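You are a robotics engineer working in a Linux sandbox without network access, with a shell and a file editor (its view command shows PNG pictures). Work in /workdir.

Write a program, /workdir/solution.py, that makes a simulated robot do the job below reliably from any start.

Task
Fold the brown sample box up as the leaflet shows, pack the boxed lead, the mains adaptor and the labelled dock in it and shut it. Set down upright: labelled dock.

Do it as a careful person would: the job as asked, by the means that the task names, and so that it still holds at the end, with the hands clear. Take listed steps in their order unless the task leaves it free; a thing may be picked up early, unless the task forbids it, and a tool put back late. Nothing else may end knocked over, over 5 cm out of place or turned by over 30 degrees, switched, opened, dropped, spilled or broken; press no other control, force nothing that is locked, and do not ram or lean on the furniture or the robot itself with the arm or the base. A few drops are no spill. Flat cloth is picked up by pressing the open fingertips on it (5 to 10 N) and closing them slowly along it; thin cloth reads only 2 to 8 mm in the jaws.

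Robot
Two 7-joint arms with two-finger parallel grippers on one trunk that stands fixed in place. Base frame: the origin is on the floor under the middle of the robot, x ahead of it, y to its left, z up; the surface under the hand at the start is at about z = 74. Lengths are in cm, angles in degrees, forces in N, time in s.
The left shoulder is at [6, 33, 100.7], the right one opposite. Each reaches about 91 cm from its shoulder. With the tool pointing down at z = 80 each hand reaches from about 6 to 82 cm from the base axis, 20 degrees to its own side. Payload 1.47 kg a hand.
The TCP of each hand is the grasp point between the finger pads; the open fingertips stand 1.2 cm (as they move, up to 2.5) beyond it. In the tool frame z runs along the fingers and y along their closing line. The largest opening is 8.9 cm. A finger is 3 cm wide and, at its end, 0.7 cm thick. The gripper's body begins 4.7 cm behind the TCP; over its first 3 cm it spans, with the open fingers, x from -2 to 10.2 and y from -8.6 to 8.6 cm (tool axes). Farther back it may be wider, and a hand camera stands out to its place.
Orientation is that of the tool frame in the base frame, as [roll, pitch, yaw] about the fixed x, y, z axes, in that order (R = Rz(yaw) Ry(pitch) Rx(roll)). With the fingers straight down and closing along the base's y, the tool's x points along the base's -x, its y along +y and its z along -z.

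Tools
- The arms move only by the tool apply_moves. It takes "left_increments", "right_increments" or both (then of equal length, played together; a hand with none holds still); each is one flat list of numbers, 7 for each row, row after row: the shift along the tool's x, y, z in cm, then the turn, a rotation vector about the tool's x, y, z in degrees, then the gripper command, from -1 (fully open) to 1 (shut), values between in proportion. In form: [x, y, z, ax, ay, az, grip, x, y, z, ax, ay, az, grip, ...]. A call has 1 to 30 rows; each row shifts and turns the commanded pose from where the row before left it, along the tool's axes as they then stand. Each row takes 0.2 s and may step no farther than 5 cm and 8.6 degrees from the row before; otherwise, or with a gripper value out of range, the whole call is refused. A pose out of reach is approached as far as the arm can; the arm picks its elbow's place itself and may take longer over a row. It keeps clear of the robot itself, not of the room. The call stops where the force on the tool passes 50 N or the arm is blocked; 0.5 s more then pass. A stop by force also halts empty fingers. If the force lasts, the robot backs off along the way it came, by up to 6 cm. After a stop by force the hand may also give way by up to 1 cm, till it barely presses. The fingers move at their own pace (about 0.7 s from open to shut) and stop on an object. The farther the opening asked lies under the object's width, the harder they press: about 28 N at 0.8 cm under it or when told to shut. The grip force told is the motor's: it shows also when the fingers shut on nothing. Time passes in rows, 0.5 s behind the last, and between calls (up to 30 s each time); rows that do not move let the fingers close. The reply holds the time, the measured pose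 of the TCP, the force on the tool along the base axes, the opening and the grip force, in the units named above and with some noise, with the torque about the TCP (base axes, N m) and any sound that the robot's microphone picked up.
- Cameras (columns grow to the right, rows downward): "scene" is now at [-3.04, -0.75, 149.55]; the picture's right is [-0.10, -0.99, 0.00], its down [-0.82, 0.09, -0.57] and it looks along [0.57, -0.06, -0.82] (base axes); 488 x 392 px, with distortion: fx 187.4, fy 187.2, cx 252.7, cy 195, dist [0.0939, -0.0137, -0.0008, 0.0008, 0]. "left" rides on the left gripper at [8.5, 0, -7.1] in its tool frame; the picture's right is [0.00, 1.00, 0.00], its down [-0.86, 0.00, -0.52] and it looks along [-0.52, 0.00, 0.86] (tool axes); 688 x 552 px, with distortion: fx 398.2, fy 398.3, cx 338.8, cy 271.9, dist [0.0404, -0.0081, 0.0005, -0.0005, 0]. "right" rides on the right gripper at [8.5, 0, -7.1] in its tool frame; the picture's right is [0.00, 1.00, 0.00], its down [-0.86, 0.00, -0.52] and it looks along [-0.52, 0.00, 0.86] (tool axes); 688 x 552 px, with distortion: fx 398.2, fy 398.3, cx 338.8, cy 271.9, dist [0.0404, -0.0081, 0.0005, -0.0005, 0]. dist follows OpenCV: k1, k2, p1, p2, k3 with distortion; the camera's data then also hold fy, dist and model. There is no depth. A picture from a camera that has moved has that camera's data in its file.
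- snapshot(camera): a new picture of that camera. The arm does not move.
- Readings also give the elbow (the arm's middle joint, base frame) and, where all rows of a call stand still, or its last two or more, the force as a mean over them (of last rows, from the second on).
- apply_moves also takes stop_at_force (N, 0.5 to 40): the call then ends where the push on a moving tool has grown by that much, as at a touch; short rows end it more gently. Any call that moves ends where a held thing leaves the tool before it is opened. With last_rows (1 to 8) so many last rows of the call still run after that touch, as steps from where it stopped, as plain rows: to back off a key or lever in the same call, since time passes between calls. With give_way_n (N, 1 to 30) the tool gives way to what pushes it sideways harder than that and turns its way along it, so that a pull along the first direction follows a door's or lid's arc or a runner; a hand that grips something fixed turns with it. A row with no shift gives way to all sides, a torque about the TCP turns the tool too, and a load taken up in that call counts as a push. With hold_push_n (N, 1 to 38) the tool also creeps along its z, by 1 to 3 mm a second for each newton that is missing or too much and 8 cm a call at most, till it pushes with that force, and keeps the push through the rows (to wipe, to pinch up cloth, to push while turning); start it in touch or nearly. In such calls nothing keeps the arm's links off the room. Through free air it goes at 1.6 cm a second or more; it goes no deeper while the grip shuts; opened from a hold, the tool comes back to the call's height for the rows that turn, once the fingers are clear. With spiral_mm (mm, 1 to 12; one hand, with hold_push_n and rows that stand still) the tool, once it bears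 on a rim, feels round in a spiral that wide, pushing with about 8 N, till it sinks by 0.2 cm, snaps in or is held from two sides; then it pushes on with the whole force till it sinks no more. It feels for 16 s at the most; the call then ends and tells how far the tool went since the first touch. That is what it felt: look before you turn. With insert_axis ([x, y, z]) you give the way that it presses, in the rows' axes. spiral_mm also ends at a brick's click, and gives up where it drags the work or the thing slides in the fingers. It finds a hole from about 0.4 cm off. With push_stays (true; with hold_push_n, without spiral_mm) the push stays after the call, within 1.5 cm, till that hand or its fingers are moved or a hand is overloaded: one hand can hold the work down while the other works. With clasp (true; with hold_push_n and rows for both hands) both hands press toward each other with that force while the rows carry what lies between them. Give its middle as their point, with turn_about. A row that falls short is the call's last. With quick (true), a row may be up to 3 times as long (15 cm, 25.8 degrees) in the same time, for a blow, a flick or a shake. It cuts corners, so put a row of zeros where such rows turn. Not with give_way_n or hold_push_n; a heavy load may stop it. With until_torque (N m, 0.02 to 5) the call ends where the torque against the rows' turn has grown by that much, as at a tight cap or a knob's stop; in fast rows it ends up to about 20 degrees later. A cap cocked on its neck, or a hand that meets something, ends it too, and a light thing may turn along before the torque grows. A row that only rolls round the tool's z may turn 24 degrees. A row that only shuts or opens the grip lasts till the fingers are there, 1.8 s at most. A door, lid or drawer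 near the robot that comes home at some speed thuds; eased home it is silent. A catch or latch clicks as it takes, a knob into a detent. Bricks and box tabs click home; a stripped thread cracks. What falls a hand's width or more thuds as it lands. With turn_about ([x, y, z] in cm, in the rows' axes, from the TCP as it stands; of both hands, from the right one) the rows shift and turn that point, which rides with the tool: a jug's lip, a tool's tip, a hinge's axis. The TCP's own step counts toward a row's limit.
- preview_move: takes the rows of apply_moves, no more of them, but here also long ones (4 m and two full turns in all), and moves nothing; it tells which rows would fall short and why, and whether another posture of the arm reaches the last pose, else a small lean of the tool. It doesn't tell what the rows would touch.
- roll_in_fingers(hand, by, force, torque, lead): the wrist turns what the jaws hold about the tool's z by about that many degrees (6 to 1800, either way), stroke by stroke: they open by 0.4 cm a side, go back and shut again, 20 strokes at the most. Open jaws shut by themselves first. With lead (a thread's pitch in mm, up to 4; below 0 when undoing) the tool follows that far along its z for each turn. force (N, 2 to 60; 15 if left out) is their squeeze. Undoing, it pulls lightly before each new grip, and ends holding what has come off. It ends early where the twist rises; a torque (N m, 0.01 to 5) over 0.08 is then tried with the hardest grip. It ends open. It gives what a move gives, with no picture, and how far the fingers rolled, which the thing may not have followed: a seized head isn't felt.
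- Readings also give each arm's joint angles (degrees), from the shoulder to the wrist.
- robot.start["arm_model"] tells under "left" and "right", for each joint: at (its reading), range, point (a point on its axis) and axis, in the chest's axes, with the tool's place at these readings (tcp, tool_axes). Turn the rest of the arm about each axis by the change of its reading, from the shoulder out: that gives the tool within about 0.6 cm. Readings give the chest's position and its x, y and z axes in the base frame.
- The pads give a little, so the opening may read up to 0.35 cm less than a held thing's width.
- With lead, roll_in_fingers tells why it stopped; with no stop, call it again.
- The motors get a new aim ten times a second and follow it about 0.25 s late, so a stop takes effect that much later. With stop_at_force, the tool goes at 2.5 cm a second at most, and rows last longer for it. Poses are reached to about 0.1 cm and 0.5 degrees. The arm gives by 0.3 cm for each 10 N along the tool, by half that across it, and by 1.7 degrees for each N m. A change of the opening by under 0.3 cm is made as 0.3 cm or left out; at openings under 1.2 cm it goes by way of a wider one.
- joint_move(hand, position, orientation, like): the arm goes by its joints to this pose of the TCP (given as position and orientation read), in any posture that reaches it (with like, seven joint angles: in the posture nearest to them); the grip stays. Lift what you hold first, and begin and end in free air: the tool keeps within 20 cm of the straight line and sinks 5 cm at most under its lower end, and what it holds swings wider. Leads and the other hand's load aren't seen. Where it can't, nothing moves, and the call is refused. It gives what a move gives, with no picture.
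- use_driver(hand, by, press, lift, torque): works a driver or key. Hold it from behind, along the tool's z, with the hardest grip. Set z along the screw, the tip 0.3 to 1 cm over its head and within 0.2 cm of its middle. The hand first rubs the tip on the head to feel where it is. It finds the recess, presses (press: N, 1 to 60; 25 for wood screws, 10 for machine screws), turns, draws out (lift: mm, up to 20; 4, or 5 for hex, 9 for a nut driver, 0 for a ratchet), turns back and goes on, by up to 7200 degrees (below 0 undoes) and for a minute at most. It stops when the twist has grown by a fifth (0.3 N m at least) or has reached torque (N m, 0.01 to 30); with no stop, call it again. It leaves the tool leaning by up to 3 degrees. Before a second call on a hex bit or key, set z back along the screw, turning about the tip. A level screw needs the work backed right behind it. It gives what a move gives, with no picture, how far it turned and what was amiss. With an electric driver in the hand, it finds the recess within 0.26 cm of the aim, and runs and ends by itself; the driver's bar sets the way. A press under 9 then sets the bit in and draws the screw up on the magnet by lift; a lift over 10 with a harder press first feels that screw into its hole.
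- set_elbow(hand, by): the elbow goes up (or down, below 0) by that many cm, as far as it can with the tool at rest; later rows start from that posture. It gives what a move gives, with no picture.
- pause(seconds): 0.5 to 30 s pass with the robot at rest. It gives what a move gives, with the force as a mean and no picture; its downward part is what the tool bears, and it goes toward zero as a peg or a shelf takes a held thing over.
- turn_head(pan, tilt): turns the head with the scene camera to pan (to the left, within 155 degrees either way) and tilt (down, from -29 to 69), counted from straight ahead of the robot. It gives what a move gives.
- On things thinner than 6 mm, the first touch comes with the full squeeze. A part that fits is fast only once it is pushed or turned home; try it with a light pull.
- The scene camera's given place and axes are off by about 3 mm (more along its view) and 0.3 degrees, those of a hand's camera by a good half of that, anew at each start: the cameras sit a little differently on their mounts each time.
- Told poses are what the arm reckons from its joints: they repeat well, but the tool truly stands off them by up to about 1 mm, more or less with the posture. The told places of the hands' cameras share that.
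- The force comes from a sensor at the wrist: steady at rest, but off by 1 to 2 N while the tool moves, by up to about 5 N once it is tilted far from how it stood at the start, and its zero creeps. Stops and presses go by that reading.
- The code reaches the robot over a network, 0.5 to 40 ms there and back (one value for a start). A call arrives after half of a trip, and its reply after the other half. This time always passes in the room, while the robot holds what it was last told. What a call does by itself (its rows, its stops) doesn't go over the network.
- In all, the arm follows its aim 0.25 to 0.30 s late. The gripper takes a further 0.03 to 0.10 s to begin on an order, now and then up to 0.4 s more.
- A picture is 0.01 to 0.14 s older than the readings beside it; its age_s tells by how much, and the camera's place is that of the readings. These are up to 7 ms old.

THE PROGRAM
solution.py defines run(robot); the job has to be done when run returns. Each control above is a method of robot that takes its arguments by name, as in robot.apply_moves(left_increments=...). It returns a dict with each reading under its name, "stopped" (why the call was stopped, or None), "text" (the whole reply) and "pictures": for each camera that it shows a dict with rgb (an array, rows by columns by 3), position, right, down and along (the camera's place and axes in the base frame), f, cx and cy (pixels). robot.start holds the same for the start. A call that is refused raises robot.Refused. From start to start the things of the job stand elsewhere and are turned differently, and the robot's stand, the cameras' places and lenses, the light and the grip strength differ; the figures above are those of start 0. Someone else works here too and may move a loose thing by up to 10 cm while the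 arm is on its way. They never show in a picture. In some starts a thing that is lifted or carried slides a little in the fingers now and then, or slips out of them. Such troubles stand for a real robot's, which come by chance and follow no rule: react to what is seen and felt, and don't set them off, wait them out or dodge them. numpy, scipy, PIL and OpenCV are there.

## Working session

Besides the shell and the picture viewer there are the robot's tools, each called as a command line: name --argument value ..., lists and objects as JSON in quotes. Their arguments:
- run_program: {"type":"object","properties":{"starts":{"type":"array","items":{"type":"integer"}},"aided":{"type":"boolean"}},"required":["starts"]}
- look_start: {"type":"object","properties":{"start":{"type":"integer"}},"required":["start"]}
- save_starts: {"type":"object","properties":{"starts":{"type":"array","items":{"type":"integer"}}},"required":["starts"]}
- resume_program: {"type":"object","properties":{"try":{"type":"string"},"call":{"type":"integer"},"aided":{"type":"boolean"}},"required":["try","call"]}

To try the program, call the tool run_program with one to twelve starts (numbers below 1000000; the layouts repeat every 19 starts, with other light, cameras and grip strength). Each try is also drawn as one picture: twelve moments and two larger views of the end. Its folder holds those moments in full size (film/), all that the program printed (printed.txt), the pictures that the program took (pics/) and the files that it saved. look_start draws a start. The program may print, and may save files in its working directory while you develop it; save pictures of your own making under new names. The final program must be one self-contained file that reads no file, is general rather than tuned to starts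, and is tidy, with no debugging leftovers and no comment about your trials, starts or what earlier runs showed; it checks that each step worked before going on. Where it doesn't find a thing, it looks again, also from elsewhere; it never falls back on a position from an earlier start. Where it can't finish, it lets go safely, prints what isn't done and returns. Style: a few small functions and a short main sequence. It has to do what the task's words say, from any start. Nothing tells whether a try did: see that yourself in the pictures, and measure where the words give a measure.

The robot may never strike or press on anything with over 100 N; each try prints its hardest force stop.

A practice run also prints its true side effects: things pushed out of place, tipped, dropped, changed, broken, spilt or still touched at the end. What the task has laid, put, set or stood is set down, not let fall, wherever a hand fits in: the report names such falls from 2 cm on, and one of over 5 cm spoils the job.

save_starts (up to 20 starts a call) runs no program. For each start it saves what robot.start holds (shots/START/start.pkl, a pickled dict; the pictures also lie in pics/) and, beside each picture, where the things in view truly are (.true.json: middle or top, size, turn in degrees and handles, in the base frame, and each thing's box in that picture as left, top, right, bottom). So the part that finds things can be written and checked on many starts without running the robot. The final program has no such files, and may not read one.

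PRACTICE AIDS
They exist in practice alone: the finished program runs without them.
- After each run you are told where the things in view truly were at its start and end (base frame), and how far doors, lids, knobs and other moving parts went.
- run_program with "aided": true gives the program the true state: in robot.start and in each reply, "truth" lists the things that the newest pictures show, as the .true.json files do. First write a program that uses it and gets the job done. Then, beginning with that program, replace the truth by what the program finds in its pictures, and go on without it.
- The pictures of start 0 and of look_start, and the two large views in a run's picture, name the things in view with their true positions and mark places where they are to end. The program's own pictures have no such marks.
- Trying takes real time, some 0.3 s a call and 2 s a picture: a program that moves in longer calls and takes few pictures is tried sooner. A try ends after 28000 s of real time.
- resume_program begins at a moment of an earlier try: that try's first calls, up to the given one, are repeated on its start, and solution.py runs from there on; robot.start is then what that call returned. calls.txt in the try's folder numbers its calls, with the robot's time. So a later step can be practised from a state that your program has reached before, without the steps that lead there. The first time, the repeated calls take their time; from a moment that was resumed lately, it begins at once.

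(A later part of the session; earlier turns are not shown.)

run_program --starts '[142,143,144,145,146,147,148,149,150,151]'

```text
start 142: the program ran to its end; ended at 28 s after 15 calls; force stops 0; side effects: none; picture: runs/087_start142/film.png
truly, at the start (base frame, cm): brown sample box middle [50.9, 33.8, 74.3], turned -13.0 degrees; boxed lead middle [42.1, -24.3, 75.4], turned -124.0 degrees; brown sample box inside top [50.9, 33.9, 74.4], turned -13.0 degrees; mains adaptor middle [35.5, -19.5, 75.7], turned -129.0 degrees; labelled dock middle [28.6, -14.5, 76.8], turned -122.0 degrees; brown sample box front wall middle [48.3, 22.2, 74.3], turned to 0.1 degrees (shut 90.0, open 0.0); brown sample box wall top middle [47.5, 18.8, 74.3], turned to -0.0 degrees (shut 90.0, open 0.0); brown sample box inner wall middle [46.8, 15.5, 74.3], turned to -0.0 degrees (shut 90.0, open 0.0); brown sample box left front ear middle [34.4, 25.9, 74.2], turned to 0.1 degrees (shut 90.0, open 0.0); brown sample box left side middle [36.9, 36.9, 74.2], turned to 1.1 degrees (shut 90.0, open 0.0); yellow tray middle [35.5, -19.5, 74.6], turned -126.0 degrees; brown sample box right front ear middle [62.3, 19.6, 74.4], turned to -0.0 degrees (shut 90.0, open 0.0); brown sample box right side middle [64.8, 30.6, 74.4], turned to -0.1 degrees (shut 90.0, open 0.0); brown sample box back wall middle [53.5, 45.3, 74.3], turned to 0.8 degrees (shut 90.0, open 0.0); brown sample box left back ear middle [39.4, 47.9, 74.2], turned to 0.8 degrees (shut 90.0, open 0.0); brown sample box right back ear middle [67.3, 41.6, 74.4], turned to -0.0 degrees (shut 90.0, open 0.0)
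truly, at the end (base frame, cm): brown sample box middle [50.4, 31.5, 74.2], turned -12.0 degrees; boxed lead middle [42.1, -24.3, 75.4], turned -124.0 degrees; brown sample box inside top [50.5, 31.7, 74.3], turned -12.0 degrees; mains adaptor middle [35.5, -19.5, 75.7], turned -129.0 degrees; labelled dock middle [28.6, -14.5, 76.8], turned -122.0 degrees; brown sample box left lid wing middle [42.5, 57.2, 74.6], turned to -0.0 degrees (shut 90.0, open 0.0); brown sample box left back ear middle [38.8, 45.5, 74.3], turned to 0.8 degrees (shut 90.0, open 0.0); brown sample box lid middle [55.3, 54.1, 74.6], turned to 0.7 degrees (shut 90.0, open 0.0); brown sample box lid flap middle [57.5, 64.7, 75.0], turned to -0.4 degrees (shut 90.0, open 0.0); polishing cloth middle [74.4, -37.8, 76.2], its own corners [[74.2, -35.4, 74.3], [64.8, -38.6, 74.1], [76.6, -34.5, 79.1], [85.9, -39.0, 74.1]], 19% lying open; brown sample box back wall middle [52.9, 43.1, 74.3], turned to 1.1 degrees (shut 90.0, open 0.0); yellow tray middle [35.5, -19.5, 74.6], turned -126.0 degrees; brown sample box left side middle [36.4, 34.5, 74.2], turned to 1.1 degrees (shut 90.0, open 0.0); brown sample box right lid wing middle [68.2, 51.7, 74.6], turned to 0.2 degrees (shut 90.0, open 0.0); grey t-shirt middle [72.7, 60.7, 78.4], its own corners (two of the hem, then the upper outer ends) [[73.6, 50.8, 74.5], [70.8, 62.1, 74.2], [85.8, 54.0, 75.3], [66.4, 52.6, 74.1]], the middle of its top edge [75.8, 72.7, 74.4], 12% lying open; brown sample box right back ear middle [66.8, 39.5, 74.2], turned to -0.0 degrees (shut 90.0, open 0.0)
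truly, parts that move: brown sample box front wall turns from 90 (shut) to 0 (open) degrees: 0.1 at the start, 0.1 to 0.3 on the way, 0.2 at the end; brown sample box wall top turns from 90 (shut) to 0 (open) degrees: -0 at the start, -0 to 0.1 on the way, 0.1 at the end; brown sample box inner wall turns from 90 (shut) to 0 (open) degrees: -0 at the start, -0 to -0 on the way, -0 at the end; brown sample box left front ear turns from 90 (shut) to 0 (open) degrees: 0.1 at the start, 0.1 to 0.4 on the way, 0.4 at the end; brown sample box left side turns from 90 (shut) to 0 (open) degrees: 1.1 at the start, 1.1 to 1.1 on the way, 1.1 at the end; brown sample box right front ear turns from 90 (shut) to 0 (open) degrees: -0 at the start, -0 to 0.5 on the way, 0.5 at the end; brown sample box right side turns from 90 (shut) to 0 (open) degrees: -0.1 at the start, -0.1 to -0 on the way, 0 at the end; brown sample box back wall turns from 90 (shut) to 0 (open) degrees: 0.8 at the start, 0.8 to 1.1 on the way, 1.1 at the end
Not done: finding the blank, folding the sides, folding the ears, folding the front wall, folding the back wall, bending the flap and the wings, packing, shutting the lid (a cloth is caught on the card and does not slide off it).

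start 143: the program ran to its end; ended at 1400 s after 638 calls; force stops 0; side effects: none; picture: runs/087_start143/film.png
truly, at the start (base frame, cm): brown sample box middle [57.1, 26.4, 74.1], turned -20.0 degrees; boxed lead middle [58.2, -38.2, 75.4], turned -167.0 degrees; brown sample box inside top [57.1, 26.5, 74.3], turned -20.0 degrees; mains adaptor middle [56.7, -30.2, 75.7], turned -172.0 degrees; labelled dock middle [55.1, -21.8, 76.8], turned -165.0 degrees; brown sample box left front ear middle [39.7, 20.8, 74.1], turned to -0.0 degrees (shut 90.0, open 0.0); brown sample box front wall middle [52.9, 15.3, 74.1], turned to -0.0 degrees (shut 90.0, open 0.0); brown sample box wall top middle [51.7, 12.0, 74.1], turned to 0.0 degrees (shut 90.0, open 0.0); brown sample box inner wall middle [50.5, 8.8, 74.1], turned to 0.0 degrees (shut 90.0, open 0.0); brown sample box left side middle [43.6, 31.3, 74.1], turned to 0.0 degrees (shut 90.0, open 0.0); yellow tray middle [56.7, -30.2, 74.6], turned -169.0 degrees; brown sample box right front ear middle [66.5, 10.8, 74.1], turned to -0.0 degrees (shut 90.0, open 0.0); brown sample box left back ear middle [47.6, 41.9, 74.1], turned to 0.0 degrees (shut 90.0, open 0.0); brown sample box back wall middle [61.2, 37.4, 74.1], turned to -0.0 degrees (shut 90.0, open 0.0); brown sample box right side middle [70.5, 21.4, 74.1], turned to 0.0 degrees (shut 90.0, open 0.0); brown sample box right back ear middle [74.4, 31.9, 74.1], turned to 0.0 degrees (shut 90.0, open 0.0)
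truly, at the end (base frame, cm): brown sample box middle [47.0, 1.8, 74.1], turned 1.0 degrees; boxed lead middle [50.8, 2.7, 75.3], turned -90.0 degrees; brown sample box inside top [47.0, 2.0, 74.3], turned 1.0 degrees; mains adaptor middle [43.2, -2.4, 75.6], turned -90.0 degrees; labelled dock middle [43.2, 5.1, 76.7], turned 180.0 degrees; yellow tray middle [56.7, -30.2, 74.6], turned -169.0 degrees; brown sample box wall top middle [47.1, -6.5, 80.4], turned to 94.0 degrees (shut 90.0, open 0.0); brown sample box front wall middle [47.1, -6.9, 77.3], turned to 89.6 degrees (shut 90.0, open 0.0); brown sample box inner wall middle [47.1, -6.2, 77.3], turned to 86.4 degrees (shut 90.0, open 0.0); brown sample box lid flap middle [47.1, -5.8, 77.3], turned to 85.3 degrees (shut 90.0, open 0.0); brown sample box lid middle [47.0, 2.5, 80.2], turned to 93.5 degrees (shut 90.0, open 0.0); brown sample box right side middle [58.1, 1.9, 77.3], turned to 89.7 degrees (shut 90.0, open 0.0); brown sample box left lid wing middle [36.3, 2.1, 77.8], turned to 90.2 degrees (shut 90.0, open 0.0); brown sample box left side middle [35.8, 1.7, 77.3], turned to 89.7 degrees (shut 90.0, open 0.0)
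truly, parts that move: brown sample box left front ear turns from 90 (shut) to 0 (open) degrees: -0 at the start, -41 to 144.4 on the way, 89.6 at the end; brown sample box front wall turns from 90 (shut) to 0 (open) degrees: -0 at the start, -0.9 to 90.5 on the way, 89.6 at the end; brown sample box wall top turns from 90 (shut) to 0 (open) degrees: 0 at the start, -0.1 to 97.4 on the way, 94 at the end; brown sample box inner wall turns from 90 (shut) to 0 (open) degrees: 0 at the start, 0 to 109.8 on the way, 86.4 at the end; brown sample box left side turns from 90 (shut) to 0 (open) degrees: 0 at the start, 0 to 150.1 on the way, 89.7 at the end; brown sample box right front ear turns from 90 (shut) to 0 (open) degrees: -0 at the start, -27.9 to 144.7 on the way, 89.6 at the end; brown sample box left back ear turns from 90 (shut) to 0 (open) degrees: 0 at the start, -40.9 to 142.4 on the way, 89.5 at the end; brown sample box back wall turns from 90 (shut) to 0 (open) degrees: -0 at the start, -3 to 90.5 on the way, 88.1 at the end
Not yet: it does not stay as it should
Not yet: it does not stay as it should
Not yet: the fingers came down on something
The box is folded, packed and shut.

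start 144: the program ran to its end; ended at 1261 s after 549 calls; force stops 0; side effects: none; picture: runs/087_start144/film.png
truly, at the start (base frame, cm): brown sample box middle [59.5, 28.0, 74.1], turned 142.0 degrees; boxed lead middle [65.7, -38.3, 75.4], turned -175.0 degrees; brown sample box inside top [59.4, 27.9, 74.3], turned 142.0 degrees; mains adaptor middle [65.3, -30.1, 75.7], turned 180.0 degrees; labelled dock middle [64.9, -21.6, 76.8], turned -173.0 degrees; brown sample box lid middle [45.4, 9.7, 74.1], turned to -0.0 degrees (shut 90.0, open 0.0); brown sample box back wall middle [52.3, 18.7, 74.1], turned to -0.0 degrees (shut 90.0, open 0.0); brown sample box right lid wing middle [34.8, 17.4, 74.1], turned to 0.0 degrees (shut 90.0, open 0.0); brown sample box right back ear middle [41.3, 27.8, 74.1], turned to 0.0 degrees (shut 90.0, open 0.0); brown sample box lid flap middle [38.8, 1.1, 74.1], turned to -0.0 degrees (shut 90.0, open 0.0); brown sample box left lid wing middle [55.6, 1.4, 74.1], turned to 0.0 degrees (shut 90.0, open 0.0); brown sample box left back ear middle [64.0, 10.4, 74.1], turned to 0.0 degrees (shut 90.0, open 0.0); brown sample box right side middle [48.2, 36.8, 74.1], turned to 0.0 degrees (shut 90.0, open 0.0); brown sample box left side middle [70.9, 19.3, 74.1], turned to 0.0 degrees (shut 90.0, open 0.0); yellow tray middle [65.3, -30.1, 74.6], turned -177.0 degrees; brown sample box front wall middle [66.7, 37.4, 74.1], turned to -0.0 degrees (shut 90.0, open 0.0)
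truly, at the end (base frame, cm): yellow tray middle [65.3, -30.1, 74.6], turned -177.0 degrees; brown sample box wall top middle [46.9, 25.9, 80.4], turned to 93.9 degrees (shut 90.0, open 0.0); brown sample box front wall middle [46.9, 26.2, 77.3], turned to 89.6 degrees (shut 90.0, open 0.0); brown sample box inner wall middle [46.9, 25.6, 77.3], turned to 86.4 degrees (shut 90.0, open 0.0); brown sample box lid flap middle [46.9, 25.1, 77.3], turned to 85.3 degrees (shut 90.0, open 0.0)
truly, parts that move: brown sample box lid turns from 90 (shut) to 0 (open) degrees: -0 at the start, -1.3 to 93.6 on the way, 93.6 at the end; brown sample box back wall turns from 90 (shut) to 0 (open) degrees: -0 at the start, -5.6 to 90.5 on the way, 88.1 at the end; brown sample box right lid wing turns from 90 (shut) to 0 (open) degrees: 0 at the start, 0 to 153.7 on the way, 90.2 at the end; brown sample box right back ear turns from 90 (shut) to 0 (open) degrees: 0 at the start, -40.8 to 144.2 on the way, 89.5 at the end; brown sample box lid flap turns from 90 (shut) to 0 (open) degrees: -0 at the start, -0 to 115.6 on the way, 85.3 at the end; brown sample box left lid wing turns from 90 (shut) to 0 (open) degrees: 0 at the start, 0 to 155.9 on the way, 91.6 at the end; brown sample box left back ear turns from 90 (shut) to 0 (open) degrees: 0 at the start, -27.9 to 141.8 on the way, 89.5 at the end; brown sample box right side turns from 90 (shut) to 0 (open) degrees: 0 at the start, 0 to 150.2 on the way, 89.7 at the end
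The box is folded, packed and shut.

start 145: the program ran to its end; ended at 1106 s after 486 calls; force stops 0; side effects: none; picture: runs/087_start145/film.png
truly, at the start (base frame, cm): brown sample box middle [57.3, 33.4, 74.1], turned 162.0 degrees; boxed lead middle [39.7, -37.8, 75.4], turned 160.0 degrees; brown sample box inside top [57.3, 33.3, 74.3], turned 162.0 degrees; mains adaptor middle [42.7, -30.2, 75.7], turned 155.0 degrees; labelled dock middle [45.9, -22.3, 76.8], turned 162.0 degrees; brown sample box right lid wing middle [37.6, 15.1, 74.1], turned to 0.0 degrees (shut 90.0, open 0.0); brown sample box lid middle [50.2, 11.4, 74.1], turned to 0.0 degrees (shut 90.0, open 0.0); brown sample box right back ear middle [40.3, 27.1, 74.1], turned to 0.0 degrees (shut 90.0, open 0.0); yellow tray middle [42.7, -30.2, 74.6], turned 158.0 degrees; brown sample box back wall middle [53.7, 22.2, 74.1], turned to -0.0 degrees (shut 90.0, open 0.0); brown sample box lid flap middle [46.9, 1.1, 74.1], turned to -0.0 degrees (shut 90.0, open 0.0); brown sample box right side middle [43.7, 37.8, 74.1], turned to 0.0 degrees (shut 90.0, open 0.0); brown sample box left lid wing middle [62.6, 7.0, 74.1], turned to 0.0 degrees (shut 90.0, open 0.0); brown sample box left back ear middle [67.5, 18.3, 74.1], turned to 0.0 degrees (shut 90.0, open 0.0); brown sample box left side middle [70.9, 29.0, 74.1], turned to 0.0 degrees (shut 90.0, open 0.0); brown sample box right front ear middle [47.2, 48.5, 74.1], turned to -0.0 degrees (shut 90.0, open 0.0)
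truly, at the end (base frame, cm): yellow tray middle [42.8, -30.2, 74.6], turned 158.0 degrees; brown sample box wall top middle [43.1, 29.5, 80.4], turned to 94.8 degrees (shut 90.0, open 0.0); polishing cloth middle [79.4, -37.8, 76.2], its own corners [[79.2, -35.5, 74.3], [69.8, -38.6, 74.1], [81.6, -34.5, 79.1], [90.9, -39.0, 74.1]], 19% lying open; brown sample box front wall middle [43.1, 29.9, 77.3], turned to 89.6 degrees (shut 90.0, open 0.0); brown sample box inner wall middle [43.1, 29.2, 77.3], turned to 85.6 degrees (shut 90.0, open 0.0); brown sample box lid flap middle [43.1, 28.8, 77.1], turned to 84.5 degrees (shut 90.0, open 0.0); brown sample box lid middle [43.1, 20.5, 80.1], turned to 94.2 degrees (shut 90.0, open 0.0); grey t-shirt middle [77.8, 61.6, 78.4], its own corners (two of the hem, then the upper outer ends) [[78.5, 52.3, 74.3], [75.9, 62.7, 74.2], [90.2, 53.6, 75.2], [71.8, 54.8, 74.1]], the middle of its top edge [80.9, 72.6, 74.4], 12% lying open
truly, parts that move: brown sample box right lid wing turns from 90 (shut) to 0 (open) degrees: 0 at the start, 0 to 154.5 on the way, 90.7 at the end; brown sample box lid turns from 90 (shut) to 0 (open) degrees: 0 at the start, -1.4 to 94.2 on the way, 94.2 at the end; brown sample box right back ear turns from 90 (shut) to 0 (open) degrees: 0 at the start, -38 to 144.5 on the way, 89.5 at the end; brown sample box back wall turns from 90 (shut) to 0 (open) degrees: -0 at the start, -0.4 to 90.5 on the way, 88.1 at the end; brown sample box lid flap turns from 90 (shut) to 0 (open) degrees: -0 at the start, -0 to 112 on the way, 84.5 at the end; brown sample box right side turns from 90 (shut) to 0 (open) degrees: 0 at the start, 0 to 149.5 on the way, 89.8 at the end; brown sample box left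 lid wing turns from 90 (shut) to 0 (open) degrees: 0 at the start, 0 to 156.1 on the way, 91.2 at the end; brown sample box left back ear turns from 90 (shut) to 0 (open) degrees: 0 at the start, -28.5 to 141.3 on the way, 89.5 at the end
The box is folded, packed and shut.

start 146: the program ran to its end; ended at 1198 s after 523 calls; force stops 0; side effects: none; picture: runs/087_start146/film.png
truly, at the start (base frame, cm): brown sample box middle [44.6, 25.9, 74.1], turned -160.0 degrees; boxed lead middle [54.4, -23.2, 75.4], turned -57.0 degrees; brown sample box inside top [44.7, 25.7, 74.3], turned -160.0 degrees; mains adaptor middle [47.4, -27.4, 75.7], turned -62.0 degrees; labelled dock middle [40.1, -31.7, 76.8], turned -55.0 degrees; yellow tray middle [47.4, -27.4, 74.6], turned -59.0 degrees; brown sample box back wall middle [48.7, 14.8, 74.1], turned to -0.0 degrees (shut 90.0, open 0.0); brown sample box right back ear middle [35.1, 10.4, 74.1], turned to 0.0 degrees (shut 90.0, open 0.0); brown sample box right lid wing middle [40.4, -0.7, 74.1], turned to 0.0 degrees (shut 90.0, open 0.0); brown sample box lid middle [52.6, 4.2, 74.1], turned to 0.0 degrees (shut 90.0, open 0.0); brown sample box lid flap middle [56.4, -6.0, 74.1], turned to -0.0 degrees (shut 90.0, open 0.0); brown sample box right side middle [31.2, 21.0, 74.1], turned to 0.0 degrees (shut 90.0, open 0.0); brown sample box left back ear middle [61.9, 20.3, 74.1], turned to 0.0 degrees (shut 90.0, open 0.0); brown sample box left lid wing middle [65.1, 8.4, 74.1], turned to 0.0 degrees (shut 90.0, open 0.0); brown sample box left side middle [58.1, 30.8, 74.1], turned to 0.0 degrees (shut 90.0, open 0.0); brown sample box front wall middle [40.5, 37.0, 74.1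], turned to -0.0 degrees (shut 90.0, open 0.0)
truly, at the end (base frame, cm): yellow tray middle [47.4, -27.4, 74.6], turned -59.0 degrees; polishing cloth middle [74.4, -37.8, 76.2], its own corners [[74.2, -35.5, 74.3], [64.8, -38.6, 74.1], [76.6, -34.5, 79.1], [85.9, -39.0, 74.1]], 19% lying open; brown sample box wall top middle [43.3, 29.6, 80.4], turned to 94.6 degrees (shut 90.0, open 0.0); brown sample box front wall middle [43.3, 29.9, 77.3], turned to 89.6 degrees (shut 90.0, open 0.0); brown sample box inner wall middle [43.3, 29.2, 77.3], turned to 85.6 degrees (shut 90.0, open 0.0); brown sample box lid flap middle [43.3, 28.8, 77.1], turned to 84.7 degrees (shut 90.0, open 0.0); grey t-shirt middle [72.8, 61.6, 78.4], its own corners (two of the hem, then the upper outer ends) [[73.5, 52.3, 74.3], [70.9, 62.7, 74.2], [85.2, 53.6, 75.2], [66.8, 54.8, 74.1]], the middle of its top edge [75.9, 72.6, 74.4], 12% lying open; brown sample box lid middle [43.2, 20.5, 80.1], turned to 94.2 degrees (shut 90.0, open 0.0); brown sample box right side middle [32.0, 21.3, 77.3], turned to 89.8 degrees (shut 90.0, open 0.0)
truly, parts that move: brown sample box back wall turns from 90 (shut) to 0 (open) degrees: -0 at the start, -5.8 to 90.4 on the way, 88.1 at the end; brown sample box right back ear turns from 90 (shut) to 0 (open) degrees: 0 at the start, -56.7 to 143.7 on the way, 89.5 at the end; brown sample box right lid wing turns from 90 (shut) to 0 (open) degrees: 0 at the start, 0 to 152.7 on the way, 89.6 at the end; brown sample box lid turns from 90 (shut) to 0 (open) degrees: 0 at the start, -1.3 to 94.2 on the way, 94.2 at the end; brown sample box lid flap turns from 90 (shut) to 0 (open) degrees: -0 at the start, -0 to 114.3 on the way, 84.7 at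 the end; brown sample box right side turns from 90 (shut) to 0 (open) degrees: 0 at the start, 0 to 154.5 on the way, 89.8 at the end; brown sample box left back ear turns from 90 (shut) to 0 (open) degrees: 0 at the start, -27.9 to 145.6 on the way, 89.5 at the end; brown sample box left lid wing turns from 90 (shut) to 0 (open) degrees: 0 at the start, 0 to 154.3 on the way, 90.5 at the end
The box is folded, packed and shut.

start 147: the program ran to its end; ended at 1171 s after 513 calls; force stops 0; side effects: none; picture: runs/087_start147/film.png
truly, at the start (base frame, cm): brown sample box middle [47.5, 26.8, 74.1], turned -149.0 degrees; boxed lead middle [56.1, -32.7, 75.4], turned -156.0 degrees; brown sample box inside top [47.5, 26.6, 74.3], turned -149.0 degrees; mains adaptor middle [53.1, -25.1, 75.7], turned -161.0 degrees; labelled dock middle [50.0, -17.2, 76.8], turned -154.0 degrees; yellow tray middle [53.1, -25.1, 74.6], turned -158.0 degrees; brown sample box right back ear middle [41.0, 9.7, 74.1], turned to 0.0 degrees (shut 90.0, open 0.0); brown sample box right side middle [35.2, 19.4, 74.1], turned to 0.0 degrees (shut 90.0, open 0.0); brown sample box back wall middle [53.5, 16.6, 74.1], turned to -0.0 degrees (shut 90.0, open 0.0); brown sample box right lid wing middle [48.3, -0.2, 74.1], turned to 0.0 degrees (shut 90.0, open 0.0); brown sample box right front ear middle [29.4, 29.0, 74.1], turned to -0.0 degrees (shut 90.0, open 0.0); brown sample box lid middle [59.4, 6.9, 74.1], turned to 0.0 degrees (shut 90.0, open 0.0); brown sample box front wall middle [41.4, 36.9, 74.1], turned to -0.0 degrees (shut 90.0, open 0.0); brown sample box lid flap middle [65.0, -2.3, 74.1], turned to -0.0 degrees (shut 90.0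, open 0.0); brown sample box wall top middle [39.6, 39.9, 74.1], turned to -0.0 degrees (shut 90.0, open 0.0); brown sample box left back ear middle [65.5, 24.5, 74.1], turned to 0.0 degrees (shut 90.0, open 0.0)
truly, at the end (base frame, cm): yellow tray middle [53.1, -25.1, 74.6], turned -159.0 degrees; brown sample box wall top middle [43.2, 30.5, 80.4], turned to 94.6 degrees (shut 90.0, open 0.0); brown sample box front wall middle [43.2, 30.8, 77.3], turned to 89.6 degrees (shut 90.0, open 0.0); brown sample box inner wall middle [43.2, 30.2, 77.3], turned to 85.6 degrees (shut 90.0, open 0.0); brown sample box lid flap middle [43.2, 29.7, 77.1], turned to 84.8 degrees (shut 90.0, open 0.0); polishing cloth middle [84.4, -37.8, 76.2], its own corners [[84.2, -35.5, 74.3], [74.8, -38.6, 74.1], [86.6, -34.5, 79.1], [95.9, -39.1, 74.1]], 19% lying open; brown sample box lid middle [43.1, 21.4, 80.1], turned to 94.0 degrees (shut 90.0, open 0.0); brown sample box right side middle [32.0, 22.2, 77.3], turned to 89.8 degrees (shut 90.0, open 0.0); brown sample box right lid wing middle [32.4, 21.8, 77.7], turned to 89.6 degrees (shut 90.0, open 0.0)
truly, parts that move: brown sample box right back ear turns from 90 (shut) to 0 (open) degrees: 0 at the start, -45.2 to 143.3 on the way, 89.5 at the end; brown sample box right side turns from 90 (shut) to 0 (open) degrees: 0 at the start, 0 to 151.3 on the way, 89.8 at the end; brown sample box back wall turns from 90 (shut) to 0 (open) degrees: -0 at the start, -0.5 to 90.5 on the way, 88.1 at the end; brown sample box right lid wing turns from 90 (shut) to 0 (open) degrees: 0 at the start, 0 to 152.8 on the way, 89.6 at the end; brown sample box right front ear turns from 90 (shut) to 0 (open) degrees: -0 at the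 start, -45.2 to 144.2 on the way, 89.6 at the end; brown sample box lid turns from 90 (shut) to 0 (open) degrees: 0 at the start, -3.2 to 94.1 on the way, 94 at the end; brown sample box front wall turns from 90 (shut) to 0 (open) degrees: -0 at the start, -0.6 to 90.5 on the way, 89.6 at the end; brown sample box lid flap turns from 90 (shut) to 0 (open) degrees: -0 at the start, -0 to 113.5 on the way, 84.8 at the end
Not yet: the box is not where it was
The box is folded, packed and shut.

start 148: the program ran to its end; ended at 1095 s after 484 calls; force stops 0; side effects: none; picture: runs/087_start148/film.png
truly, at the start (base frame, cm): brown sample box middle [44.5, 28.0, 74.1], turned -176.0 degrees; boxed lead middle [61.6, -18.5, 75.4], turned 8.0 degrees; brown sample box inside top [44.6, 27.8, 74.3], turned -176.0 degrees; mains adaptor middle [62.4, -26.6, 75.7], turned 3.0 degrees; labelled dock middle [63.2, -35.1, 76.8], turned 10.0 degrees; brown sample box lid flap middle [46.7, -5.9, 74.1], turned to -0.0 degrees (shut 90.0, open 0.0); brown sample box back wall middle [45.3, 16.2, 74.1], turned to -0.0 degrees (shut 90.0, open 0.0); brown sample box lid middle [46.0, 4.9, 74.1], turned to 0.0 degrees (shut 90.0, open 0.0); yellow tray middle [62.4, -26.6, 74.6], turned 6.0 degrees; brown sample box right back ear middle [31.0, 15.8, 74.1], turned to 0.0 degrees (shut 90.0, open 0.0); brown sample box right lid wing middle [32.9, 3.7, 74.1], turned to 0.0 degrees (shut 90.0, open 0.0); brown sample box left back ear middle [59.5, 17.6, 74.1], turned to 0.0 degrees (shut 90.0, open 0.0); brown sample box left lid wing middle [59.1, 5.3, 74.1], turned to 0.0 degrees (shut 90.0, open 0.0); brown sample box right side middle [30.3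, 27.1, 74.1], turned to -0.0 degrees (shut 90.0, open 0.0); brown sample box left side middle [58.8, 28.9, 74.1], turned to 0.0 degrees (shut 90.0, open 0.0); brown sample box front wall middle [43.8, 39.8, 74.1], turned to -0.0 degrees (shut 90.0, open 0.0)
truly, at the end (base frame, cm): yellow tray middle [62.4, -26.6, 74.6], turned 6.0 degrees; brown sample box wall top middle [43.3, 29.4, 80.4], turned to 94.6 degrees (shut 90.0, open 0.0); brown sample box front wall middle [43.3, 29.8, 77.3], turned to 89.6 degrees (shut 90.0, open 0.0); brown sample box inner wall middle [43.3, 29.1, 77.3], turned to 85.7 degrees (shut 90.0, open 0.0); brown sample box lid flap middle [43.3, 28.7, 77.1], turned to 84.8 degrees (shut 90.0, open 0.0); polishing cloth middle [84.4, -37.8, 76.2], its own corners [[84.2, -35.4, 74.3], [74.8, -38.6, 74.1], [86.6, -34.5, 79.1], [95.9, -39.0, 74.1]], 19% lying open; brown sample box lid middle [43.3, 20.4, 80.1], turned to 94.0 degrees (shut 90.0, open 0.0)
truly, parts that move: brown sample box lid flap turns from 90 (shut) to 0 (open) degrees: -0 at the start, -0 to 111.6 on the way, 84.8 at the end; brown sample box back wall turns from 90 (shut) to 0 (open) degrees: -0 at the start, -0.4 to 90.5 on the way, 88.1 at the end; brown sample box lid turns from 90 (shut) to 0 (open) degrees: 0 at the start, -1.5 to 94 on the way, 94 at the end; brown sample box right back ear turns from 90 (shut) to 0 (open) degrees: 0 at the start, -45.3 to 142.6 on the way, 89.5 at the end; brown sample box right lid wing turns from 90 (shut) to 0 (open) degrees: 0 at the start, 0 to 154.5 on the way, 90.7 at the end; brown sample box left back ear turns from 90 (shut) to 0 (open) degrees: 0 at the start, -27.9 to 142.3 on the way, 89.5 at the end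; brown sample box left lid wing turns from 90 (shut) to 0 (open) degrees: 0 at the start, 0 to 156 on the way, 91.5 at the end; brown sample box right side turns from 90 (shut) to 0 (open) degrees: -0 at the start, -0 to 151.3 on the way, 89.8 at the end
The box is folded, packed and shut.

start 149: the program ran to its end; ended at 1081 s after 472 calls; force stops 0; side effects: none; picture: runs/087_start149/film.png
truly, at the start (base frame, cm): brown sample box middle [53.4, 24.5, 74.1], turned -171.0 degrees; boxed lead middle [50.1, -20.6, 75.4], turned -20.0 degrees; brown sample box inside top [53.5, 24.3, 74.3], turned -171.0 degrees; mains adaptor middle [47.0, -28.2, 75.7], turned -25.0 degrees; labelled dock middle [43.8, -36.1, 76.8], turned -18.0 degrees; yellow tray middle [47.0, -28.2, 74.6], turned -22.0 degrees; brown sample box right side middle [39.3, 22.2, 74.1], turned to 0.0 degrees (shut 90.0, open 0.0); brown sample box right back ear middle [41.1, 11.1, 74.1], turned to 0.0 degrees (shut 90.0, open 0.0); brown sample box lid flap middle [58.9, -9.0, 74.1], turned to -0.0 degrees (shut 90.0, open 0.0); brown sample box right front ear middle [37.5, 33.4, 74.1], turned to -0.0 degrees (shut 90.0, open 0.0); brown sample box back wall middle [55.3, 12.8, 74.1], turned to -0.0 degrees (shut 90.0, open 0.0); brown sample box front wall middle [51.6, 36.2, 74.1], turned to -0.0 degrees (shut 90.0, open 0.0); brown sample box right lid wing middle [44.2, -0.8, 74.1], turned to 0.0 degrees (shut 90.0, open 0.0); brown sample box wall top middle [51.0, 39.6, 74.1], turned to -0.0 degrees (shut 90.0, open 0.0); brown sample box lid middle [57.1, 1.7, 74.1], turned to 0.0 degrees (shut 90.0, open 0.0); brown sample box inner wall middle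 [50.5, 43.0, 74.1], turned to -0.0 degrees (shut 90.0, open 0.0)
truly, at the end (base frame, cm): yellow tray middle [47.0, -28.2, 74.6], turned -22.0 degrees; brown sample box wall top middle [43.2, 29.3, 80.4], turned to 94.6 degrees (shut 90.0, open 0.0); brown sample box front wall middle [43.2, 29.6, 77.3], turned to 89.6 degrees (shut 90.0, open 0.0); brown sample box inner wall middle [43.2, 28.9, 77.3], turned to 85.6 degrees (shut 90.0, open 0.0); brown sample box lid flap middle [43.2, 28.5, 77.1], turned to 84.7 degrees (shut 90.0, open 0.0); polishing cloth middle [84.4, -37.8, 76.2], its own corners [[84.2, -35.5, 74.3], [74.8, -38.6, 74.1], [86.6, -34.5, 79.1], [95.9, -39.1, 74.1]], 19% lying open; brown sample box lid middle [43.1, 20.2, 80.1], turned to 94.2 degrees (shut 90.0, open 0.0)
truly, parts that move: brown sample box right side turns from 90 (shut) to 0 (open) degrees: 0 at the start, 0 to 152.1 on the way, 89.8 at the end; brown sample box right back ear turns from 90 (shut) to 0 (open) degrees: 0 at the start, -48.2 to 144.9 on the way, 89.5 at the end; brown sample box lid flap turns from 90 (shut) to 0 (open) degrees: -0 at the start, -0 to 110.2 on the way, 84.7 at the end; brown sample box right front ear turns from 90 (shut) to 0 (open) degrees: -0 at the start, -48.3 to 143.1 on the way, 89.6 at the end; brown sample box back wall turns from 90 (shut) to 0 (open) degrees: -0 at the start, -0.7 to 90.5 on the way, 88.1 at the end; brown sample box front wall turns from 90 (shut) to 0 (open) degrees: -0 at the start, -0 to 90.8 on the way, 89.6 at the end; brown sample box right lid wing turns from 90 (shut) to 0 (open) degrees: 0 at the start, 0 to 154 on the way, 90.4 at the end; brown sample box wall top turns from 90 (shut) to 0 (open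) degrees: -0 at the start, -0.1 to 94.8 on the way, 94.6 at the end
The box is folded, packed and shut.

start 150: the program ran to its end; ended at 1153 s after 492 calls; force stops 0; side effects: none; picture: runs/087_start150/film.png
truly, at the start (base frame, cm): brown sample box middle [42.6, 20.1, 74.1], turned 165.0 degrees; boxed lead middle [56.4, -36.0, 75.4], turned -111.0 degrees; brown sample box inside top [42.5, 20.0, 74.3], turned 165.0 degrees; mains adaptor middle [48.8, -32.9, 75.7], turned -116.0 degrees; labelled dock middle [40.9, -29.6, 76.8], turned -109.0 degrees; yellow tray middle [48.8, -32.9, 74.6], turned -113.0 degrees; brown sample box lid flap middle [33.9, -12.7, 74.1], turned to -0.0 degrees (shut 90.0, open 0.0); brown sample box left lid wing middle [49.3, -5.9, 74.1], turned to 0.0 degrees (shut 90.0, open 0.0); brown sample box back wall middle [39.5, 8.7, 74.1], turned to -0.0 degrees (shut 90.0, open 0.0); brown sample box lid middle [36.6, -2.2, 74.1], turned to -0.0 degrees (shut 90.0, open 0.0); brown sample box right back ear middle [25.9, 12.9, 74.1], turned to 0.0 degrees (shut 90.0, open 0.0); brown sample box right side middle [28.7, 23.8, 74.1], turned to 0.0 degrees (shut 90.0, open 0.0); brown sample box left back ear middle [53.5, 5.6, 74.1], turned to 0.0 degrees (shut 90.0, open 0.0); brown sample box right lid wing middle [23.8, 0.8, 74.1], turned to 0.0 degrees (shut 90.0, open 0.0); brown sample box left side middle [56.4, 16.5, 74.1], turned to 0.0 degrees (shut 90.0, open 0.0); brown sample box front wall middle [45.6, 31.6, 74.1], turned to -0.0 degrees (shut 90.0, open 0.0)
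truly, at the end (base frame, cm): yellow tray middle [48.8, -32.9, 74.6], turned -112.0 degrees; brown sample box wall top middle [43.3, 29.3, 80.4], turned to 94.7 degrees (shut 90.0, open 0.0); brown sample box front wall middle [43.3, 29.7, 77.3], turned to 89.6 degrees (shut 90.0, open 0.0); polishing cloth middle [79.4, -42.8, 76.2], its own corners [[79.2, -40.5, 74.3], [69.8, -43.6, 74.1], [81.6, -39.5, 79.1], [90.9, -44.0, 74.1]], 19% lying open; brown sample box inner wall middle [43.3, 29.0, 77.3], turned to 85.6 degrees (shut 90.0, open 0.0); brown sample box lid flap middle [43.3, 28.5, 77.2], turned to 84.9 degrees (shut 90.0, open 0.0); brown sample box lid middle [43.3, 20.3, 80.2], turned to 94.0 degrees (shut 90.0, open 0.0); grey t-shirt middle [77.8, 56.6, 78.4], its own corners (two of the hem, then the upper outer ends) [[78.5, 47.3, 74.3], [75.9, 57.7, 74.2], [90.2, 48.6, 75.2], [71.8, 49.8, 74.1]], the middle of its top edge [80.9, 67.6, 74.4], 12% lying open; box leaflet middle [84.1, -3.6, 87.3], turned -89.0 degrees
truly, parts that move: brown sample box lid flap turns from 90 (shut) to 0 (open) degrees: -0 at the start, -0 to 112.3 on the way, 84.9 at the end; brown sample box left lid wing turns from 90 (shut) to 0 (open) degrees: 0 at the start, 0 to 154.4 on the way, 90.6 at the end; brown sample box back wall turns from 90 (shut) to 0 (open) degrees: -0 at the start, -0.2 to 90.5 on the way, 88.1 at the end; brown sample box lid turns from 90 (shut) to 0 (open) degrees: -0 at the start, -1.3 to 94 on the way, 94 at the end; brown sample box right back ear turns from 90 (shut) to 0 (open) degrees: 0 at the start, -45.2 to 143.9 on the way, 89.5 at the end; brown sample box right side turns from 90 (shut) to 0 (open) degrees: 0 at the start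, 0 to 151.3 on the way, 89.8 at the end; brown sample box left back ear turns from 90 (shut) to 0 (open) degrees: 0 at the start, -27.9 to 142.9 on the way, 89.5 at the end; brown sample box right lid wing turns from 90 (shut) to 0 (open) degrees: 0 at the start, 0 to 154.4 on the way, 90.7 at the end
Not yet: it does not stay as it should
The box is folded, packed and shut.

start 151: the program ran to its end; ended at 1141 s after 500 calls; force stops 0; side effects: none; picture: runs/087_start151/film.png
truly, at the start (base frame, cm): brown sample box middle [44.5, 24.1, 74.1], turned 179.0 degrees; boxed lead middle [55.5, -32.1, 75.4], turned -126.0 degrees; brown sample box inside top [44.5, 24.0, 74.3], turned 179.0 degrees; mains adaptor middle [49.1, -27.0, 75.7], turned -131.0 degrees; labelled dock middle [42.5, -21.7, 76.8], turned -124.0 degrees; brown sample box back wall middle [44.2, 12.3, 74.1], turned to -0.0 degrees (shut 90.0, open 0.0); brown sample box lid middle [43.9, 1.0, 74.1], turned to 0.0 degrees (shut 90.0, open 0.0); brown sample box right back ear middle [29.9, 13.2, 74.1], turned to 0.0 degrees (shut 90.0, open 0.0); brown sample box left back ear middle [58.5, 12.5, 74.1], turned to 0.0 degrees (shut 90.0, open 0.0); brown sample box right side middle [30.2, 24.5, 74.1], turned to 0.0 degrees (shut 90.0, open 0.0); brown sample box left side middle [58.8, 23.8, 74.1], turned to 0.0 degrees (shut 90.0, open 0.0); brown sample box right lid wing middle [30.7, 0.9, 74.1], turned to 0.0 degrees (shut 90.0, open 0.0); brown sample box left lid wing middle [57.0, 0.3, 74.1], turned to 0.0 degrees (shut 90.0, open 0.0); brown sample box lid flap middle [43.6, -9.8, 74.1], turned to -0.0 degrees (shut 90.0, open 0.0); brown sample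 box front wall middle [44.8, 35.9, 74.1], turned to -0.0 degrees (shut 90.0, open 0.0); yellow tray middle [49.1, -27.0, 74.6], turned -128.0 degrees
truly, at the end (base frame, cm): yellow tray middle [49.2, -27.0, 74.6], turned -129.0 degrees; polishing cloth middle [74.4, -37.8, 76.2], its own corners [[74.2, -35.5, 74.3], [64.8, -38.6, 74.1], [76.6, -34.5, 79.1], [85.9, -39.0, 74.1]], 19% lying open; brown sample box wall top middle [43.2, 29.0, 80.4], turned to 94.4 degrees (shut 90.0, open 0.0); brown sample box front wall middle [43.2, 29.4, 77.3], turned to 89.6 degrees (shut 90.0, open 0.0); brown sample box inner wall middle [43.2, 28.7, 77.3], turned to 86.0 degrees (shut 90.0, open 0.0); brown sample box lid flap middle [43.2, 28.3, 77.2], turned to 84.9 degrees (shut 90.0, open 0.0); grey t-shirt middle [72.8, 61.6, 78.4], its own corners (two of the hem, then the upper outer ends) [[73.5, 52.3, 74.3], [70.9, 62.7, 74.2], [85.2, 53.6, 75.2], [66.8, 54.8, 74.1]], the middle of its top edge [75.9, 72.6, 74.4], 12% lying open; brown sample box lid middle [43.1, 20.0, 80.2], turned to 93.8 degrees (shut 90.0, open 0.0)
truly, parts that move: brown sample box back wall turns from 90 (shut) to 0 (open) degrees: -0 at the start, -0.2 to 90.5 on the way, 88.1 at the end; brown sample box lid turns from 90 (shut) to 0 (open) degrees: 0 at the start, -1.4 to 93.8 on the way, 93.8 at the end; brown sample box right back ear turns from 90 (shut) to 0 (open) degrees: 0 at the start, -51.3 to 145.3 on the way, 89.5 at the end; brown sample box left back ear turns from 90 (shut) to 0 (open) degrees: 0 at the start, -27.9 to 142.8 on the way, 89.5 at the end; brown sample box right side turns from 90 (shut) to 0 (open) degrees: 0 at the start, 0 to 153 on the way, 89.8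 at the end; brown sample box left side turns from 90 (shut) to 0 (open) degrees: 0 at the start, 0 to 147 on the way, 89.8 at the end; brown sample box right lid wing turns from 90 (shut) to 0 (open) degrees: 0 at the start, 0 to 154 on the way, 90.4 at the end; brown sample box left lid wing turns from 90 (shut) to 0 (open) degrees: 0 at the start, 0 to 155.4 on the way, 91.3 at the end
The box is folded, packed and shut.
```

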